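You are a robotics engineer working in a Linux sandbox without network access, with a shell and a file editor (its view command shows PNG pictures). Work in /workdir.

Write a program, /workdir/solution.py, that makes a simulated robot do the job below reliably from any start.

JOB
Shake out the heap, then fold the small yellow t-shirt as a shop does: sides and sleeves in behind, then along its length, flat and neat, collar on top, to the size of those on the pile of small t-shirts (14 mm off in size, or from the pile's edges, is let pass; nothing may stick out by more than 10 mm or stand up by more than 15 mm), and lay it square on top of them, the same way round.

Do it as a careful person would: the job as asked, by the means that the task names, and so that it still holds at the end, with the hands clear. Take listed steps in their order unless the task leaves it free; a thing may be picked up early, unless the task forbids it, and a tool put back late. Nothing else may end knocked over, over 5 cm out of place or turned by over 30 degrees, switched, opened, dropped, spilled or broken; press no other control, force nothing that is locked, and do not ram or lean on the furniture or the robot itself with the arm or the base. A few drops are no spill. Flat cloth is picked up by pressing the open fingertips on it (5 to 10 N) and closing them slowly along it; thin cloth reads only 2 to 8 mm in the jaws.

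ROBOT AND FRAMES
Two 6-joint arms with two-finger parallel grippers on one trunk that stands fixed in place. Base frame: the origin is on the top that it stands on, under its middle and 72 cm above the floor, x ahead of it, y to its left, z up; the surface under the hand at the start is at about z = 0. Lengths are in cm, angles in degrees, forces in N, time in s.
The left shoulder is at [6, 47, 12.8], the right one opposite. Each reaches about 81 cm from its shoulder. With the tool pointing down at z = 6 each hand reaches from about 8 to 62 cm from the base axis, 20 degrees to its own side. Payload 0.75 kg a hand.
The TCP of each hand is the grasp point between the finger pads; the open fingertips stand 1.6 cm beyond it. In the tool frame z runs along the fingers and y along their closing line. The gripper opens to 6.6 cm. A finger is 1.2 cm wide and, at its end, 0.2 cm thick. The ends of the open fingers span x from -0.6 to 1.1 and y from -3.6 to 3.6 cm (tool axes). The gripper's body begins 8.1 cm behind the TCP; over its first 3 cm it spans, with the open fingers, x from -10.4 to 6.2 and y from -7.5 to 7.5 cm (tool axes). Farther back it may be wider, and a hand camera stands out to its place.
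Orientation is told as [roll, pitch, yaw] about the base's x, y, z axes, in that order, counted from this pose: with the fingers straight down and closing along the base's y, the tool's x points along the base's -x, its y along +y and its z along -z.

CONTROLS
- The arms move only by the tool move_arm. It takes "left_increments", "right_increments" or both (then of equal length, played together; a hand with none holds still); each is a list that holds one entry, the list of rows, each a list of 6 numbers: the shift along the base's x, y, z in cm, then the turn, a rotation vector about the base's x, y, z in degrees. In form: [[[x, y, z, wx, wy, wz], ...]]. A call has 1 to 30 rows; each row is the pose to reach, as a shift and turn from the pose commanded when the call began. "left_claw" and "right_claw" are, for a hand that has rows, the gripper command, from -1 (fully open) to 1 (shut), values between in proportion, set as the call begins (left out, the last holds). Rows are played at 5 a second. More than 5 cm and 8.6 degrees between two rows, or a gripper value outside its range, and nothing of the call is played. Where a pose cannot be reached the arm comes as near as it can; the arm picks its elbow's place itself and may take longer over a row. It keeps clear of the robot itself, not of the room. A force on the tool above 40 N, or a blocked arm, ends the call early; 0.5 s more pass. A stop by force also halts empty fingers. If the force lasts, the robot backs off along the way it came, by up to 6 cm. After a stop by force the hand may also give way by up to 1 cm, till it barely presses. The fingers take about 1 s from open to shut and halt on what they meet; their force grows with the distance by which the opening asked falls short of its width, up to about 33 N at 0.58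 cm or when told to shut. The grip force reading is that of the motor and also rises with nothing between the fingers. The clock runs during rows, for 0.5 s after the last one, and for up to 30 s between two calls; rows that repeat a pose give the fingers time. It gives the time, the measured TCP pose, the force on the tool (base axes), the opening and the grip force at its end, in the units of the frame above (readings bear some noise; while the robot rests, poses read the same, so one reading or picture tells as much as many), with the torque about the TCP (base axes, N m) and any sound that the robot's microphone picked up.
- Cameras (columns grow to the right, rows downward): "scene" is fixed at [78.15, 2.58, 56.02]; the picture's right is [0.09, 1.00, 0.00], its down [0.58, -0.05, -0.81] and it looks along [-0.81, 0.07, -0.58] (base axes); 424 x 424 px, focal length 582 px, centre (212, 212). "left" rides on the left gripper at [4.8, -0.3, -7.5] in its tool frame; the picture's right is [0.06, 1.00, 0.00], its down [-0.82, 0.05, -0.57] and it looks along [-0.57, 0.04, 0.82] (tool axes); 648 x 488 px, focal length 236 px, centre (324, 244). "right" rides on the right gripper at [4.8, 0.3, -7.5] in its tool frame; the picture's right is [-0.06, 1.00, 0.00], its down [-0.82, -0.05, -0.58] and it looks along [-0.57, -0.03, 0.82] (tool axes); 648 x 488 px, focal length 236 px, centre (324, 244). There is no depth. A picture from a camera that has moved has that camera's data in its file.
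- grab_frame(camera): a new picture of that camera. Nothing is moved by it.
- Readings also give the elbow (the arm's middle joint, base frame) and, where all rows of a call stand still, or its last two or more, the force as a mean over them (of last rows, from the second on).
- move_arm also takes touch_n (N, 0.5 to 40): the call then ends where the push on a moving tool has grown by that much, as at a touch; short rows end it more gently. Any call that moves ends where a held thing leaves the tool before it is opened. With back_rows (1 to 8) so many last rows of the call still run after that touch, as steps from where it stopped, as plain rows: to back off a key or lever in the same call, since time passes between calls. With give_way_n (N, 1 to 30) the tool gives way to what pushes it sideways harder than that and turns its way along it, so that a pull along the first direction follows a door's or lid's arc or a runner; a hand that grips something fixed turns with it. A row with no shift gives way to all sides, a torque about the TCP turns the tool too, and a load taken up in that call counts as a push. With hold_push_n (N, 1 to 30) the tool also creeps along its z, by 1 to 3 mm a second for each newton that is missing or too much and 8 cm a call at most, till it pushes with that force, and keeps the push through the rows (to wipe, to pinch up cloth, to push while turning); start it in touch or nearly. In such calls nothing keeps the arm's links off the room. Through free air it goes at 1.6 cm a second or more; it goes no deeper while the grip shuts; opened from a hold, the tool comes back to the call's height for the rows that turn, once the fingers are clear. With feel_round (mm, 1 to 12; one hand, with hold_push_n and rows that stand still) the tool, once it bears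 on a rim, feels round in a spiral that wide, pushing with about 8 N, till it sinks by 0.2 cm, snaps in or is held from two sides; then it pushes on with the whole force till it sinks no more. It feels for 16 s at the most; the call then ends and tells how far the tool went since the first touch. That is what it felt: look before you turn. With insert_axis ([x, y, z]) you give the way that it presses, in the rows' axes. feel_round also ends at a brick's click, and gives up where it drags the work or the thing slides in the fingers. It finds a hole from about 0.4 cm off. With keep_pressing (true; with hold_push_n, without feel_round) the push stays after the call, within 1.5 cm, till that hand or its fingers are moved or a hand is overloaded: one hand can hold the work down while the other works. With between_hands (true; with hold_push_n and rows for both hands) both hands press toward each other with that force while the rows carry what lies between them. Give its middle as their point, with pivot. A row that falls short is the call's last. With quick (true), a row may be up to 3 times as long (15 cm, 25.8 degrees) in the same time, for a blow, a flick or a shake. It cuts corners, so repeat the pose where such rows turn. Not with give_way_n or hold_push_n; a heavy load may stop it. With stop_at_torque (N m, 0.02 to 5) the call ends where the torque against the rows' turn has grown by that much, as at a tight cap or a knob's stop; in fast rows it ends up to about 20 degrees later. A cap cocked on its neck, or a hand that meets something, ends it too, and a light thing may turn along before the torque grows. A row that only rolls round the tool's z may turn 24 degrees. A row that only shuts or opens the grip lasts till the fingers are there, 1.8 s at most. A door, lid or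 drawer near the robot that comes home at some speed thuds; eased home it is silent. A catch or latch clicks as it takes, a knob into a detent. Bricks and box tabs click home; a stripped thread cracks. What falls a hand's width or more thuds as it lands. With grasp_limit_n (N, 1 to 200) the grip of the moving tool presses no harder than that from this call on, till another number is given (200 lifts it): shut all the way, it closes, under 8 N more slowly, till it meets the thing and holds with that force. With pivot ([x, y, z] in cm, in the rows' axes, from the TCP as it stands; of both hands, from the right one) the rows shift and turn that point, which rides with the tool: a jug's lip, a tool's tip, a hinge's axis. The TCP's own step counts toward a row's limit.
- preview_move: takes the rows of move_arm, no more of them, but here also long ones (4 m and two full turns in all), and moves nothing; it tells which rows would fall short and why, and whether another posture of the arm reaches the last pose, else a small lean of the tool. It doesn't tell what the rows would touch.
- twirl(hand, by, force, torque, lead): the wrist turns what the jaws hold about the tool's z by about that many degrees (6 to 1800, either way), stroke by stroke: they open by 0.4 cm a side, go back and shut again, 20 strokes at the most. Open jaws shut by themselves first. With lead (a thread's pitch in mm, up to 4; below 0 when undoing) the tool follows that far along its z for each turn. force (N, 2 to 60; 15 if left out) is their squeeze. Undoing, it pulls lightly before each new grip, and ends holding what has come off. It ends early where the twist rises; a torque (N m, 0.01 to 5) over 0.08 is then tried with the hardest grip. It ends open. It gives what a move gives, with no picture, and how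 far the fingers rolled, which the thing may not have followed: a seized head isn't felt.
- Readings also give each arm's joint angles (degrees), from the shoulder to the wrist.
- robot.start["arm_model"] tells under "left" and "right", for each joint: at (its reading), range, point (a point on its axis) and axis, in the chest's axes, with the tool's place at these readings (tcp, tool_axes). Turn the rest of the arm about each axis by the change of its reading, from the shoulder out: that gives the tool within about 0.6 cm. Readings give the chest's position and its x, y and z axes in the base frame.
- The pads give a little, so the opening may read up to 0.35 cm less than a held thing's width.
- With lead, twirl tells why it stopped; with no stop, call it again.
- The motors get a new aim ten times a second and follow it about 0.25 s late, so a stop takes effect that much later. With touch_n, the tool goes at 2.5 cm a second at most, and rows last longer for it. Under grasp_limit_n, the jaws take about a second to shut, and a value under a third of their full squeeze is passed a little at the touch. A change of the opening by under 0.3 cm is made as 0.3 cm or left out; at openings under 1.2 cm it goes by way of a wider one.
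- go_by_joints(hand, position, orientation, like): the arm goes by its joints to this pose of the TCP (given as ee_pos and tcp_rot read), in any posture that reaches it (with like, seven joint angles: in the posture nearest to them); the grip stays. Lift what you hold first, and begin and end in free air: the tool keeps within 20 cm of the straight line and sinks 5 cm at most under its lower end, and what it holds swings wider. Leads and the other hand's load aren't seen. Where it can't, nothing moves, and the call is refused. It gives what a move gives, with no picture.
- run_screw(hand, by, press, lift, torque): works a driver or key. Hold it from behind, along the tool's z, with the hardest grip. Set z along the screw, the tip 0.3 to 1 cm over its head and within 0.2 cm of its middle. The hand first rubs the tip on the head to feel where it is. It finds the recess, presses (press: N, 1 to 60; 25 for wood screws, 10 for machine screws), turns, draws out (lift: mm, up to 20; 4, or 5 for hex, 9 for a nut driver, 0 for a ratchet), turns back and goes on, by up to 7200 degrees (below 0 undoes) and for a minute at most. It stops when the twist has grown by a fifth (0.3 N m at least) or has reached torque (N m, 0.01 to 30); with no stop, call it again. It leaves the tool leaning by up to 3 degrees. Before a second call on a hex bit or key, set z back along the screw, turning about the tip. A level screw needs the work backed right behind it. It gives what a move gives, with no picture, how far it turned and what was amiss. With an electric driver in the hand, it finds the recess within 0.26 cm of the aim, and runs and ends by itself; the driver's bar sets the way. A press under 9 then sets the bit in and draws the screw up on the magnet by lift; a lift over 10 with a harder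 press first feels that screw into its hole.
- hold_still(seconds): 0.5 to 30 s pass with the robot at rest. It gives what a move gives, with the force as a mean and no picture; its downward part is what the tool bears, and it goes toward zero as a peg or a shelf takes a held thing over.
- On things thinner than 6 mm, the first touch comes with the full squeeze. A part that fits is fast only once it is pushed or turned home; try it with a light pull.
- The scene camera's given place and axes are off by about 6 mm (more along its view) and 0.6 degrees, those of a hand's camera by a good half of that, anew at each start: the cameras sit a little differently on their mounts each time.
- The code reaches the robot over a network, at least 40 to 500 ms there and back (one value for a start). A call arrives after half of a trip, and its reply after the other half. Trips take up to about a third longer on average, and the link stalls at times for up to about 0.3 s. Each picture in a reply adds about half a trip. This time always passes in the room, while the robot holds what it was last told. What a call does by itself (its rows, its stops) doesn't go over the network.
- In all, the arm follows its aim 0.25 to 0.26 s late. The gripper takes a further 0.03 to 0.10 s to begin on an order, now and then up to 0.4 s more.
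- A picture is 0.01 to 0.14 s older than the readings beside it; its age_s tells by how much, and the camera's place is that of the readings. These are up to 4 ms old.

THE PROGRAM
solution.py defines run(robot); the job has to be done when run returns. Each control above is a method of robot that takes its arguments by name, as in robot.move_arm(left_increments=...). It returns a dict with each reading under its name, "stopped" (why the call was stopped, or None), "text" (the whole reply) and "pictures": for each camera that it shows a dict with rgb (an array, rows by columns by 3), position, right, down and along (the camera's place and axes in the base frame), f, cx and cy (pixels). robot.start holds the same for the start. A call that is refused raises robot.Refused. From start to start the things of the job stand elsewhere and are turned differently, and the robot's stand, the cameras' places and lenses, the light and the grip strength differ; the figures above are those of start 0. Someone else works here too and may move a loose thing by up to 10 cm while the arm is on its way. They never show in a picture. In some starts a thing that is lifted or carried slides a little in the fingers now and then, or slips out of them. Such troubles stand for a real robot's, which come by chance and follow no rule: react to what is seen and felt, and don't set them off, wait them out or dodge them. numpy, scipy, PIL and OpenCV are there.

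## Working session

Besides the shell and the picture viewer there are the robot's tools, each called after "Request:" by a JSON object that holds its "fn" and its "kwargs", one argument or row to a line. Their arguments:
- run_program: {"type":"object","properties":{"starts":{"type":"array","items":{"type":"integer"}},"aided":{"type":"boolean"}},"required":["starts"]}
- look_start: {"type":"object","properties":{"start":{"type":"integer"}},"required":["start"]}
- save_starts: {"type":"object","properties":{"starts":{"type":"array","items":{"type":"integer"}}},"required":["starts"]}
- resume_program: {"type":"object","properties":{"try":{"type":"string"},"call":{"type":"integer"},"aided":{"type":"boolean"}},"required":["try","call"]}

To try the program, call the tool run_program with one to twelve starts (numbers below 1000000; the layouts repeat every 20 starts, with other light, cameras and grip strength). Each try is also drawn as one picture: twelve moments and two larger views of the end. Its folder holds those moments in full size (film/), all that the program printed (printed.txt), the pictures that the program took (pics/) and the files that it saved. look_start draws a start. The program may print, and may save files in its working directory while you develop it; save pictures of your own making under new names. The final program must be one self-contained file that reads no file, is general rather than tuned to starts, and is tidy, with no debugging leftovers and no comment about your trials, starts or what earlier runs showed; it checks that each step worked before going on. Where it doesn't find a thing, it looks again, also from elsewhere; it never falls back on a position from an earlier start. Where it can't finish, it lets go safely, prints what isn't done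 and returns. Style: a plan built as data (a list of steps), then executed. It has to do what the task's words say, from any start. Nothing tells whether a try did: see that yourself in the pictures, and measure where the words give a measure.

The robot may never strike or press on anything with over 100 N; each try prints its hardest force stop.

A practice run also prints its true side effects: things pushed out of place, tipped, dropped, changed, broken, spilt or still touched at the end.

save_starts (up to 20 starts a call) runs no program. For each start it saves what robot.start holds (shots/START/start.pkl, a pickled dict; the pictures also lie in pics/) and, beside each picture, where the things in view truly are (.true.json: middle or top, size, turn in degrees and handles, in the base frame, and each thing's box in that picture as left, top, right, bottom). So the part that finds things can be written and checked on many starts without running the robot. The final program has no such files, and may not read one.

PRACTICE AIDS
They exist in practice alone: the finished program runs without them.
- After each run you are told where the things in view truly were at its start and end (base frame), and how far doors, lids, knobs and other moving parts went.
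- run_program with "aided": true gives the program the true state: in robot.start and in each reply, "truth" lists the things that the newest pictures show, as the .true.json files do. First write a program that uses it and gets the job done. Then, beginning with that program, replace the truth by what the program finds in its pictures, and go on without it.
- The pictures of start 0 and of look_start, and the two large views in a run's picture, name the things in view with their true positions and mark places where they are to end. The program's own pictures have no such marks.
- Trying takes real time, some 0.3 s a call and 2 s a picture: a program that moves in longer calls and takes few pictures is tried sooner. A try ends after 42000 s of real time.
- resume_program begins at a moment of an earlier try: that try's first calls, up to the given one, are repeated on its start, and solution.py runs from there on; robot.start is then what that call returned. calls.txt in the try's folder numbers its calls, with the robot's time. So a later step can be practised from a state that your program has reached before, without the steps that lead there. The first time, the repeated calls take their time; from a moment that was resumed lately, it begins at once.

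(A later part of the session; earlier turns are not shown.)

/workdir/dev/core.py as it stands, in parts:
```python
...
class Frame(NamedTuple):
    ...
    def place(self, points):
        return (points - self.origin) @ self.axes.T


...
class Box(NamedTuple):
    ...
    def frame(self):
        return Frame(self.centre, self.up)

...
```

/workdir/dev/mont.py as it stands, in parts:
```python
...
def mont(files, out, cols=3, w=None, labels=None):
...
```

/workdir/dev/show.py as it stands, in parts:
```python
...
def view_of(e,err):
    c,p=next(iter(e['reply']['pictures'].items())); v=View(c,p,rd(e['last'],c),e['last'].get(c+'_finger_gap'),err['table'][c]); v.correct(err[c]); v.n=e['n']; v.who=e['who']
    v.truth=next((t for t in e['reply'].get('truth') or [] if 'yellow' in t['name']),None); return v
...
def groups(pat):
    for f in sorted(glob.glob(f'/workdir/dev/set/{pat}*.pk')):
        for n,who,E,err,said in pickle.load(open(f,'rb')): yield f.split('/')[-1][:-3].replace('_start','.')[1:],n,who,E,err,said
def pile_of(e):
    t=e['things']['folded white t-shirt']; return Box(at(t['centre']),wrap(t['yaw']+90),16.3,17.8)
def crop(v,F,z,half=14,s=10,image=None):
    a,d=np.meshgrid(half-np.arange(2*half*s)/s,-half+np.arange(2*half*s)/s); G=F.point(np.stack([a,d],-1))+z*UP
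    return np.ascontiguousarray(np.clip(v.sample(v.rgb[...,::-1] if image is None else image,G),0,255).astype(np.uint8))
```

```bash
cd /workdir; for s in 61 62 65 68 69 70 71 77 78 60 66 67; do echo "== $s"; grep '>>' runs/013_start$s/trace.txt | grep -E 'variant|edges|pinched|laid|box|setback|folded|timeout|did' | cut -c1-230 | awk '{print} /box/{exit}'; done
```

```text
== 61
  >> variant ({-1: (6.1, 5.4), 1: (6.7, 5.2)}, 1.1)
  >> did (ends) 36
  >> did hem
  >> setback fold one  stopped in row 3 (left hand): the held thing left the tool; the commanded pose is now the measured one
  >> edges [45.7  8.9  0. ] 12 0.92 0.7 [[-15.7, -17.0, -17.0, -12.5, -12.3], [14.6, 15.0, 14.9, 12.8, 12.7]] 2.9
  >> folded -1
  >> edges [45.6  5.9  0. ] 12 0.93 0.77 [[-6.4, -6.4, -6.6, -6.7, -6.6], [15.1, 16.0, 15.2, 12.8, 12.8]] 2.9
  >> folded 1
  >> edges [45.1  7.   0. ] 13 0.99 0.84 [[-6.9, -6.9, -6.9, -6.8, -6.7], [7.8, 7.6, 7.0, 7.2, 7.7]] 2.8
  >> pinched [0.68, 0.61] [19, -19]
  >> laid [([0.6, 0.1, 0.7], 0.68), ([0.2, -0.1, 1.0], 0.61)]
  >> folded length -0.5 35.0 13.7
  >> box [[0.7, 2.6], [0.2, -0.2]] [np.float64(3.3), np.float64(2.6), np.float64(2.6), np.float64(0.7)] [6.5 7.1] top 7.4 ['is 33 mm off in size', "is 26 mm off the pile's edge", 'sticks out by 26 mm']
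== 62
  >> variant ({-1: (6.1, 5.4), 1: (6.7, 5.2)}, 1.7)
  >> did (ends) 36
  >> did hem
  >> folded -1
  >> edges [45.9  6.4  0. ] 12 0.91 0.78 [[-6.8, -6.3, -6.3, -6.2, -6.3], [15.0, 16.0, 15.9, 12.5, 12.4]] 2.9
  >> folded 1
  >> edges [45.6  8.   0. ] 13 0.9 0.83 [[-5.8, -6.1, -6.1, -6.2, -6.4], [7.0, 6.7, 6.3, 6.2, 6.4]] 3.0
  >> pinched [0.69, 0.68] [28, 37]
  >> laid [([1.3, 0.3, 0.9], 0.65), ([0.1, 0.4, 0.8], 0.65)]
  >> folded length -0.2 34.8 12.1
  >> box [[0.6, 0.4], [0.3, 0.7]] [np.float64(1.0), np.float64(0.7), np.float64(2.7), np.float64(1.4)] [6.3 7.7] top 7.7 ['sticks out by 27 mm']
== 65
  >> variant ({-1: (6.3, 4.8), 1: (6.9, 4.6)}, 1.1)
  >> did (ends) 36
  >> did hem
  >> folded -1
  >> edges [46.6  5.8  0. ] 10 0.96 0.82 [[-6.3, -6.6, -6.6, -6.4, -6.6], [16.8, 18.7, 16.7, 13.2, 13.1]] 2.5
  >> folded 1
  >> edges [45.6  6.9  0. ] 11 0.98 0.78 [[-7.1, -7.0, -6.9, -7.0, -7.1], [7.8, 7.8, 7.0, 6.7, 6.4]] 2.9
  >> setback slide the stopped in row 6 (right hand): the force on the tool passed its limit at 52 N (the readings are from after the stop); the commanded pose is now the measured one
  >> pinched [0.66, 0.63] [19, -19]
  >> laid [([1.5, 0.2, -0.0], 0.66), ([0.3, -0.4, 0.9], 0.63)]
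  >> folded length -0.1 34.9 13.9
  >> box [[0.5, 1.7], [0.6, -0.5]] [np.float64(2.2), np.float64(1.7), np.float64(2.4), np.float64(0.4)] [6.8 7.2] top 7.3 ['is 22 mm off in size', 'sticks out by 24 mm']
== 68
  >> variant ({-1: (6.3, 4.8), 1: (6.9, 4.6)}, 1.7)
  >> did (ends) 36
  >> did hem
  >> setback fold one  the cloth is not in the fingers
  >> edges [47.1  8.9  0. ] 10 0.94 0.67 [[-16.0, -16.0, -13.9, -13.1, -13.1], [15.5, 16.3, 16.3, 13.8, 13.7]] 2.8
  >> folded -1
  >> edges [46.5  6.5  0. ] 11 0.95 0.81 [[-7.1, -6.7, -6.6, -6.1, -5.9], [16.0, 17.1, 17.1, 12.9, 12.6]] 2.9
  >> folded 1
  >> edges [46.4  8.6  0. ] 15 0.99 0.8 [[-7.1, -6.7, -6.8, -6.7, -6.4], [7.4, 7.4, 6.9, 7.0, 7.0]] 3.6
  >> pinched [0.49, 0.46] [19, -27]
  >> laid [([0.4, 0.4, 0.4], 0.46), ([-0.1, -0.3, 1.0], 0.42)]
  >> folded length 0.0 35.0 13.6
  >> box [[-0.3, 1.8], [0.5, -0.7]] [np.float64(1.6), np.float64(1.8), np.float64(1.6), np.float64(1.9)] [7.2 9.1] top 8.4 ["is 18 mm off the pile's edge", 'sticks out by 16 mm', 'stands up by 19 mm']
== 69
  >> variant ({-1: (6.0, 6.0), 1: (6.5, 5.8)}, 1.1)
  >> did (ends) 36
  >> did hem
  >> folded -1
  >> edges [46.3  6.3  0. ] 11 0.95 0.8 [[-6.6, -6.8, -6.8, -7.2, -7.2], [15.7, 16.5, 16.4, 12.9, 12.8]] 3.4
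  >> folded 1
  >> edges [45.6  7.5  0. ] 11 0.97 0.86 [[-6.5, -7.9, -7.0, -7.2, -7.3], [7.2, 7.2, 7.1, 7.4, 7.6]] 2.8
  >> setback slide the stopped in row 5 (right hand): the force on the tool passed its limit at 40 N (the readings are from after the stop); the commanded pose is now the measured one
  >> pinched [0.64, 0.64] [28, 28]
  >> setback fold the  stopped in row 23 (left hand): the held thing left the tool; the commanded pose is now the measured one
  >> setback fold the  the shirt is bunched up
  >> setback slide the the pile is not in sight
  >> setback slide the the pile is not in sight
  >> setback slide the the pile is not in sight
  >> setback slide the the pile is not in sight
  >> setback slide the the pile is not in sight
  >> setback slide the the pile is not in sight
  >> setback slide the the pile is not in sight
  >> setback slide the the pile is not in sight
  >> setback slide the the pile is not in sight
  >> setback slide the the pile is not in sight
  >> setback slide the the pile is not in sight
  >> setback slide the the pile is not in sight
  >> setback slide the the pile is not in sight
  >> setback slide the the pile is not in sight
== 70
  >> variant ({-1: (6.0, 6.0), 1: (6.5, 5.8)}, 1.7)
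  >> did (ends) 36
  >> did hem
  >> folded -1
  >> edges [45.9  6.6  0. ] 12 0.94 0.8 [[-6.8, -6.8, -6.9, -7.0, -6.8], [15.1, 16.7, 16.7, 12.9, 12.7]] 2.6
  >> folded 1
  >> edges [45.4  7.6  0. ] 14 0.97 0.85 [[-7.2, -7.1, -7.2, -7.0, -7.3], [7.7, 7.1, 7.2, 7.1, 7.5]] 2.8
  >> pinched [0.8, 0.66] [19, 37]
  >> laid [([0.4, 0.1, 0.5], 0.77), ([-0.0, 0.0, 0.9], 0.63)]
  >> folded length -0.0 35.2 14.4
  >> box [[0.9, 2.1], [0.2, 0.3]] [np.float64(3.0), np.float64(2.1), np.float64(1.2), np.float64(0.8)] [6.5 7.3] top 7.3 ['is 30 mm off in size', "is 21 mm off the pile's edge"]
== 71
  >> variant ({-1: (6.1, 5.4), 1: (6.7, 5.2)}, 1.4)
  >> did (ends) 36
  >> did hem
  >> setback fold one  the cloth is not in the fingers
  >> edges [46.3 10.3  0. ] 13 0.94 0.75 [[-17.6, -19.5, -16.0, -12.9, -12.9], [14.1, 14.7, 14.5, 13.1, 13.1]] 2.6
  >> folded -1
  >> edges [45.6  6.   0. ] 11 0.93 0.77 [[-6.9, -6.8, -6.7, -6.4, -6.6], [15.0, 16.0, 16.0, 13.1, 12.8]] 3.0
  >> folded 1
  >> edges [45.2  7.2  0. ] 13 0.98 0.84 [[-7.0, -6.9, -6.9, -6.6, -6.6], [7.5, 7.3, 7.1, 7.3, 7.6]] 2.8
  >> pinched [0.59, 0.42] [19, 37]
  >> laid [([0.7, 0.1, 0.6], 0.59), ([-0.0, -0.0, 0.4], 0.32)]
  >> folded length -0.1 34.5 13.7
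  >> box [[0.0, 3.9], [1.3, -1.1]] [np.float64(4.0), np.float64(3.9), np.float64(2.2), np.float64(1.0)] [6.7 7.7] top 7.6 ['is 40 mm off in size', "is 39 mm off the pile's edge", 'sticks out by 22 mm']
== 77
  >> variant ({-1: (6.3, 4.8), 1: (6.9, 4.6)}, 1.4)
  >> did (ends) 36
  >> did hem
  >> folded -1
  >> edges [45.9  6.5  0. ] 12 0.94 0.81 [[-6.8, -6.5, -6.4, -6.2, -6.1], [16.0, 17.4, 16.1, 12.8, 12.8]] 2.8
  >> folded 1
  >> edges [45.3  8.1  0. ] 15 0.95 0.88 [[-6.6, -6.5, -6.5, -6.2, -6.1], [7.5, 7.1, 6.4, 6.2, 6.3]] 2.8
  >> pinched [0.63, 0.73] [19, -27]
  >> laid [([-0.0, -0.2, 1.0], 0.63), ([-0.1, -0.1, 1.0], 0.69)]
  >> folded length 0.0 34.6 12.8
  >> box [[0.0, 0.9], [0.7, -0.3]] [np.float64(0.9), np.float64(0.9), np.float64(1.1), np.float64(0.8)] [6.6 7.4] top 7.5 []
== 78
  >> variant ({-1: (6.0, 6.0), 1: (6.5, 5.8)}, 1.4)
  >> did (ends) 36
  >> did hem
  >> folded -1
  >> edges [46.2  6.5  0. ] 13 0.97 0.81 [[-7.0, -7.0, -7.0, -7.0, -7.2], [15.4, 17.2, 17.2, 13.1, 12.9]] 2.4
  >> folded 1
  >> edges [45.6  7.7  0. ] 15 0.98 0.83 [[-7.3, -7.1, -7.2, -7.1, -7.5], [7.5, 7.3, 7.4, 7.3, 7.3]] 2.9
  >> pinched [0.76, 0.68] [19, -19]
  >> laid [([0.7, 0.1, 0.6], 0.76), ([-0.0, -0.1, 1.1], 0.68)]
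  >> folded length -0.0 35.3 14.6
  >> box [[0.6, 1.1], [0.2, -0.1]] [np.float64(1.8), np.float64(1.1), np.float64(1.7), np.float64(1.6)] [6.7 8.3] top 8.2 ['is 18 mm off in size', 'sticks out by 17 mm']
== 60
  >> variant ({-1: (6.1, 5.4), 1: (6.7, 5.2)}, 1.4)
  >> did (ends) 36
  >> did swap
  >> did hem
  >> folded -1
  >> edges [46.4  5.9  0. ] 11 0.95 0.83 [[-6.8, -6.8, -6.7, -6.4, -6.0], [15.7, 16.9, 16.9, 12.6, 12.4]] 2.8
  >> folded 1
  >> edges [45.7  7.1  0. ] 13 0.97 0.84 [[-6.7, -6.8, -6.9, -6.8, -6.6], [7.4, 7.0, 7.0, 7.1, 7.5]] 3.1
  >> pinched [0.59, 0.7] [28, 28]
  >> setback fold the  row 11 steps farther than a row can; nothing moved
  >> setback fold the  the shirt is bunched up
  >> did draw
  >> setback shake the the cloth is not in the fingers
  >> did (ends) 36
  >> did (ends) 36
  >> did hem
  >> setback fold one  the cloth is not in the fingers
  >> edges [45.4  9.8  0. ] 13 0.93 0.7 [[-15.4, -16.7, -16.6, -13.1, -13.0], [17.2, 17.0, 13.3, 12.8, 12.7]] 2.4
  >> timeout
== 66
  >> variant ({-1: (6.3, 4.8), 1: (6.9, 4.6)}, 1.4)
  >> did (ends) 36
  >> did swap
  >> did hem
  >> folded -1
  >> edges [46.8  6.1  0. ] 10 0.94 0.79 [[-6.8, -6.7, -6.7, -6.5, -6.3], [14.7, 16.9, 17.0, 13.2, 13.5]] 2.6
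  >> folded 1
  >> edges [45.7  7.6  0. ] 13 0.96 0.79 [[-6.5, -7.4, -7.5, -7.4, -6.8], [7.3, 7.3, 6.7, 6.5, 6.0]] 3.4
  >> pinched [0.57, 0.51] [28, 28]
  >> laid [([0.2, 0.2, 1.3], 0.55), ([0.3, -0.1, 0.4], 0.34)]
  >> folded length 0.1 34.6 14.2
  >> box [[0.4, 1.6], [1.0, -0.6]] [np.float64(2.0), np.float64(1.6), np.float64(2.1), np.float64(0.9)] [7.2 8.1] top 8.0 ['is 20 mm off in size', 'sticks out by 21 mm']
== 67
  >> variant ({-1: (6.0, 6.0), 1: (6.5, 5.8)}, 1.4)
  >> did (ends) 36
  >> did swap
  >> did hem
  >> folded -1
  >> edges [46.8  5.5  0. ] 9 0.89 0.7 [[-6.3, -9.1, -7.4, -6.7, -6.7], [15.5, 15.1, 12.4, 12.6, 12.7]] 2.5
  >> folded 1
  >> edges [46.1  6.7  0. ] 10 0.97 0.79 [[-6.8, -10.3, -8.3, -7.1, -7.0], [7.9, 7.4, 6.9, 7.2, 7.4]] 2.6
  >> pinched [0.7, 0.7] [28, 28]
  >> laid [([0.1, 0.0, 0.4], 0.7), ([0.1, 0.0, 0.6], 0.64)]
  >> folded length 0.2 34.9 13.9
  >> box [[2.3, 0.1], [1.2, -0.6]] [np.float64(2.4), np.float64(2.3), np.float64(1.5), np.float64(1.3)] [6.2 7.6] top 7.9 ['is 24 mm off in size', "is 23 mm off the pile's edge", 'sticks out by 15 mm']
```

```bash
cd /workdir/dev; cat mk.py; cat t23.py; cat rec.py
```

```text
"""collects surveys (with truth) of the given runs into small pickles: dev/set/RUN.pk = [(n, who, [look entries], err, what was done before)]"""
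from show import *
import pickle,glob,os
os.makedirs('/workdir/dev/set',exist_ok=True)
for pat in sys.argv[1:]:
  for run in sorted(glob.glob(f'/workdir/runs/{pat}*')):
    run=run.split('/')[-1]
    try: log=load(run); err=errors_of(log)
    except Exception as x: print(run,x); continue
    G=[]; T={}; said=''; pile0=None; moves=[]; held=False; prev=None
    for e in log:
        for t in (e.get('reply') or {}).get('truth') or []:
            if t['name'] in T and 'centre' in t and 'push' not in e.get('who','') and ('white' in t['name'] or 'yellow' in t['name'] and not held):
                d=norm(np.subtract(t['centre'],T[t['name']]['centre']))
                if d>1: moves.append((e['n'],e['who'][-25:],t['name'][:12],round(d,1)))
            T[t['name']]=t
        if 'hold_push_n' in e.get('args',{}): held=True
        if e['what']=='say' and e['text'].split()[0] in('did','setback','folded'): said=e['text']
        if e['what']=='grab_frame':
            e['things']=dict(T)
            if G and G[-1][1]==e['who'] and ('survey' not in e['who'] or G[-1][2][-1]['n']==e['n']-1): G[-1][2].append(e)
            else: G.append((e['n'],e['who'],[e],err,said))
    pickle.dump(G,open(f'/workdir/dev/set/{run}.pk','wb')); print(run,len(G),moves)
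"""rectified final views in the true pile frame"""
from show import *
ims=[];labs=[]; Z=float(sys.argv[2])
for name,n,who,E,err,said in groups(sys.argv[1]):
    if 'fold_onto_pile/measure' in who and name.split('.')[1] in sys.argv[3:]:
        P=pile_of(E[0]); V=[view_of(e,err) for e in E]; print(name,n,len(V))
        for v in V:
            im=crop(v,P.frame,Z,13,14); c=lambda a,d:(int((13-a)*14),int((13+d)*14))
            cv2.rectangle(im,c(8.15,-8.9),c(-8.15,8.9),(255,0,0),1); cv2.rectangle(im,c(9.55,-10.3),c(-9.55,10.3),(0,0,255),1); ims.append(im); labs.append(f'{name}#{v.n}')
mont(ims,'/workdir/view/a.jpg',4,364,labs)
"""Development only: wraps the robot and records every call."""
import time, pickle, json, numpy as np, os, traceback
class Rec:
    def __init__(s,robot,limit=600):
        s.limit=limit
        s._r=robot; s.start=robot.start; s.Refused=robot.Refused; s.t0=time.time(); s.n=0; s.f=open('trace.txt','w'); s.p=open('log.pk','wb'); s.last=robot.start
        s.things={}; s._truth(robot.start); s.dump(dict(what='start',reply=robot.start))
    def dump(s,e): pickle.dump(e,s.p); s.p.flush()
    def _truth(s,r):
        for t in r.get('truth') or []: s.things[t['name']]=t
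    @property
    def shirt(s): return s.things.get('small yellow t-shirt')
    def say(s,*a): print('  >>',*a,file=s.f,flush=True); s.dump(dict(what='say',text=' '.join(map(str,a)),n=s.n))
    def __getattr__(s,name):
        def call(**k):
            if time.time()-s.t0>60*(s.limit-12*('hold_push_n' in k)): raise TimeoutError
            r=getattr(s._r,name)(**k); s.n+=1; s._truth(r)
            if 'left_ee_pos' in r: s.last=r
            who='/'.join(f.name for f in traceback.extract_stack()[:-1] if f.name not in('<module>','run','play','move','main','call','<lambda>','_run_code','_run_module_as_main'))
            s.dump(dict(what=name,n=s.n,who=who,args=k,reply=r,last={a:b for a,b in s.last.items() if a!='pictures'}))
            o={a:b for a,b in k.items() if 'incr' not in a}
            print(f"#{s.n} {who} {o} t={r.get('t')} real={time.time()-s.t0:.0f}",file=s.f)
            if 'left_ee_pos' in r:
                for h in ('left','right'):
                    if h+'_increments' in k: print('     ',h,len(k[h+'_increments'][0]),r[h+'_ee_pos'],r[h+'_tcp_rot'],'F',r[h+'_ft_force'],'gap',r[h+'_finger_gap'],r[h+'_grasp_force'],file=s.f)
                extra=r['text'].split('chest axes')[1].split('\n')[1:]
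                if extra or r['stopped']: print('      !!',r['stopped'],extra,file=s.f)
                t=s.shirt
                if t: print('      shirt',t['own_corners'],t['neck'],t['lies_open'],t['top_z'],file=s.f)
            s.f.flush()
            return r
        return call
def start_number():
    import re
    m=re.search(r'start(\d+)',os.getcwd()); return int(m.group(1)) if m else 0
def load(run):
    out=[]
    with open(f'/workdir/runs/{run}/log.pk','rb') as f:
        while True:
            try: out.append(pickle.load(f))
            except EOFError: return out
```

```bash
cd /workdir/dev; export OMP_NUM_THREADS=1; python mk.py 013; cat show.py; cat > t28.py <<'EOF'
"""top view of each final laying in the true pile frame"""
from show import *
ims=[];labs=[]; Z=float(sys.argv[2]); K=int(sys.argv[3])
for name,n,who,E,err,said in groups(sys.argv[1]):
    if 'fold_onto_pile/measure' in who and (len(sys.argv)<5 or name.split('.')[1] in sys.argv[4:]):
        P=pile_of(E[0]); v=view_of(E[min(K,len(E)-1)],err)
        im=crop(v,P.frame,Z,13,15); c=lambda a,d:(int((13-a)*15),int((13+d)*15))
        cv2.rectangle(im,c(8.15,-8.9),c(-8.15,8.9),(255,0,0),1); cv2.rectangle(im,c(9.55,-10.3),c(-9.55,10.3),(0,0,255),1)
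        t=E[0]['things']['small yellow t-shirt']
        for k,p in enumerate(t['own_corners']+[t['neck']]):
            a,d=P.frame.place(np.array(p)); cv2.circle(im,c(a,d),4,[(255,0,0),(0,160,0),(0,0,255),(255,0,255),(0,0,0)][k],-1)
        ims.append(im); labs.append(f'{name}#{v.n}')
mont(ims,'/workdir/view/a.jpg',4,390,labs)
EOF
python t28.py 013 5.5 0
```

```text
013_start60 36 [(86, 'fetch_pile/slide_pile/go', 'folded white', np.float64(11.4)), (124, 'return_pile/slide_pile/go', 'folded white', np.float64(11.2))]
013_start61 39 [(85, 'fetch_pile/slide_pile/go', 'folded white', np.float64(21.1)), (133, 'return_pile/slide_pile/go', 'folded white', np.float64(19.9)), (211, 'fetch_pile/slide_pile/go', 'folded white', np.float64(21.8))]
013_start62 35 [(74, 'fetch_pile/slide_pile/go', 'folded white', np.float64(21.8)), (122, 'return_pile/slide_pile/go', 'folded white', np.float64(20.4))]
013_start65 36 [(74, 'fetch_pile/slide_pile/go', 'folded white', np.float64(9.9)), (87, 'fetch_pile/slide_pile/go', 'folded white', np.float64(2.3)), (135, 'return_pile/slide_pile/go', 'folded white', np.float64(9.3))]
013_start66 37 [(86, 'fetch_pile/slide_pile/go', 'folded white', np.float64(12.4)), (93, 'fetch_pile/slide_pile/go', 'folded white', np.float64(2.6)), (141, 'return_pile/slide_pile/go', 'folded white', np.float64(11.1)), (148, 'return_pile/slide_pile/go', 'folded white', np.float64(4.6))]
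013_start67 38 [(88, 'fetch_pile/slide_pile/go', 'folded white', np.float64(18.5)), (95, 'fetch_pile/slide_pile/go', 'folded white', np.float64(7.5)), (143, 'return_pile/slide_pile/go', 'folded white', np.float64(18.3)), (150, 'return_pile/slide_pile/go', 'folded white', np.float64(8.6))]
013_start68 44 [(83, 'fetch_pile/slide_pile/go', 'folded white', np.float64(21.1)), (90, 'fetch_pile/slide_pile/go', 'folded white', np.float64(1.9)), (138, 'return_pile/slide_pile/go', 'folded white', np.float64(20.5))]
013_start69 19 [(80, 'fetch_pile/slide_pile/go', 'folded white', np.float64(10.1)), (98, 'put_down', 'folded white', np.float64(20.2))]
013_start70 37 [(74, 'fetch_pile/slide_pile/go', 'folded white', np.float64(15.6)), (122, 'return_pile/slide_pile/go', 'folded white', np.float64(14.2))]
013_start71 43 [(83, 'fetch_pile/slide_pile/go', 'folded white', np.float64(14.3)), (131, 'return_pile/slide_pile/go', 'folded white', np.float64(13.2)), (232, 'fetch_pile/slide_pile/go', 'folded white', np.float64(14.6))]
013_start77 21 [(74, 'fetch_pile/slide_pile/go', 'folded white', np.float64(10.7)), (110, 'return_pile/slide_pile/go', 'folded white', np.float64(11.4))]
013_start78 35 [(74, 'fetch_pile/slide_pile/go', 'folded white', np.float64(14.8)), (122, 'return_pile/slide_pile/go', 'folded white', np.float64(13.8))]
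from core import *; from rec import load; from mont import mont
import ast, sys
def rd(last,h):
    a=Arms.__new__(Arms); a.state=last; return a.reading(h) if h in HANDS else None
def errors_of(log):
    t=[e['text'] for e in log if e['what']=='say' and e['text'].startswith('cal')]
    return {'table':{c:View('scene',p).table_colour for c,p in log[0]['reply']['pictures'].items()},**{k:np.array(v) for k,v in ast.literal_eval(t[-1][t[-1].rindex('{'):]).items()}}
def view_of(e,err):
    c,p=next(iter(e['reply']['pictures'].items())); v=View(c,p,rd(e['last'],c),e['last'].get(c+'_finger_gap'),err['table'][c]); v.correct(err[c]); v.n=e['n']; v.who=e['who']
    v.truth=next((t for t in e['reply'].get('truth') or [] if 'yellow' in t['name']),None); return v
def looks(log,who=''): return [e for e in log if e['what']=='grab_frame' and who in e['who']]
def top(v,c=(32,4),half=28,s=7,z=0.3):
    X,Y=np.meshgrid(c[0]+half-np.arange(2*half*s)/s,c[1]+half-np.arange(2*half*s)/s,indexing='ij')
    im=np.ascontiguousarray(v.sample(v.rgb[...,::-1],np.stack([X,Y,0*X+z],-1)).astype(np.uint8))
    px=lambda p:(int(round((c[1]+half-p[1])*s)),int(round((c[0]+half-p[0])*s)))
    if getattr(v,'truth',None):
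        for p,col in zip(v.truth['own_corners']+[v.truth['neck']],[(0,0,255),(255,0,0),(0,160,0),(255,0,255),(0,0,0)]): cv2.circle(im,px(v.spots(v.pixels(np.array(p)),z)),2,col,-1)
    return im,px
def draw(C,M=None,c=(32,4),half=28,s=7,ends=True):
    ims=[top(v,c,half,s,C.z) for v in C.views[-2:]]; px=ims[0][1]
    X,Y=np.meshgrid(c[0]+half-np.arange(2*half*s)/s,c[1]+half-np.arange(2*half*s)/s,indexing='ij'); G=np.stack([X,Y,0*X+C.z],-1)
    W=[v.sample(v.open_pixels(),G)*1e6/(1+norm(G-v.place))+1e-9 for v in C.views[-2:]]
    im=np.ascontiguousarray(np.where((W[0]>=W[-1])[...,None],ims[0][0],ims[-1][0]))
    if M is not None:
        for p,w in zip(M.frame.point(M.PLACES)[::2],M.support[::2]): cv2.circle(im,px(p),1,(0,255,0) if w>.6 else (0,0,255),-1)
    if ends:
        for e in C.loose_ends():
            cv2.line(im,px(e.point),px(e.point+2*e.inward),(255,0,0),1); cv2.putText(im,f'{e.worth*10:.0f}',px(e.point-2*e.inward),0,.4,(255,255,255),1)
    return im
def surveys(log,who='survey'):
    err=errors_of(log); L=looks(log,who); out=[]
    for e in L:
        if out and out[-1][-1].n==e['n']-1: out[-1].append(view_of(e,err))
        else: out.append([view_of(e,err)])
    return out
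if __name__=='__main__':
    who,cam,cols=sys.argv[1],sys.argv[2],int(sys.argv[3]); ims=[];labs=[]
    for run in sys.argv[4:]:
        log=load(run); err=errors_of(log)
        for e in looks(log,who):
            if cam not in e['args']['camera']: continue
            v=view_of(e,err); ims.append(top(v)[0]); labs.append(f"{run[9:]} #{v.n}")
    mont(ims,'/workdir/view/a.jpg',cols,min(392,1900//cols),labs)
import pickle,glob
def groups(pat):
    for f in sorted(glob.glob(f'/workdir/dev/set/{pat}*.pk')):
        for n,who,E,err,said in pickle.load(open(f,'rb')): yield f.split('/')[-1][:-3].replace('_start','.')[1:],n,who,E,err,said
def pile_of(e):
    t=e['things']['folded white t-shirt']; return Box(at(t['centre']),wrap(t['yaw']+90),16.3,17.8)
def crop(v,F,z,half=14,s=10,image=None):
    a,d=np.meshgrid(half-np.arange(2*half*s)/s,-half+np.arange(2*half*s)/s); G=F.point(np.stack([a,d],-1))+z*UP
    return np.ascontiguousarray(np.clip(v.sample(v.rgb[...,::-1] if image is None else image,G),0,255).astype(np.uint8))
```

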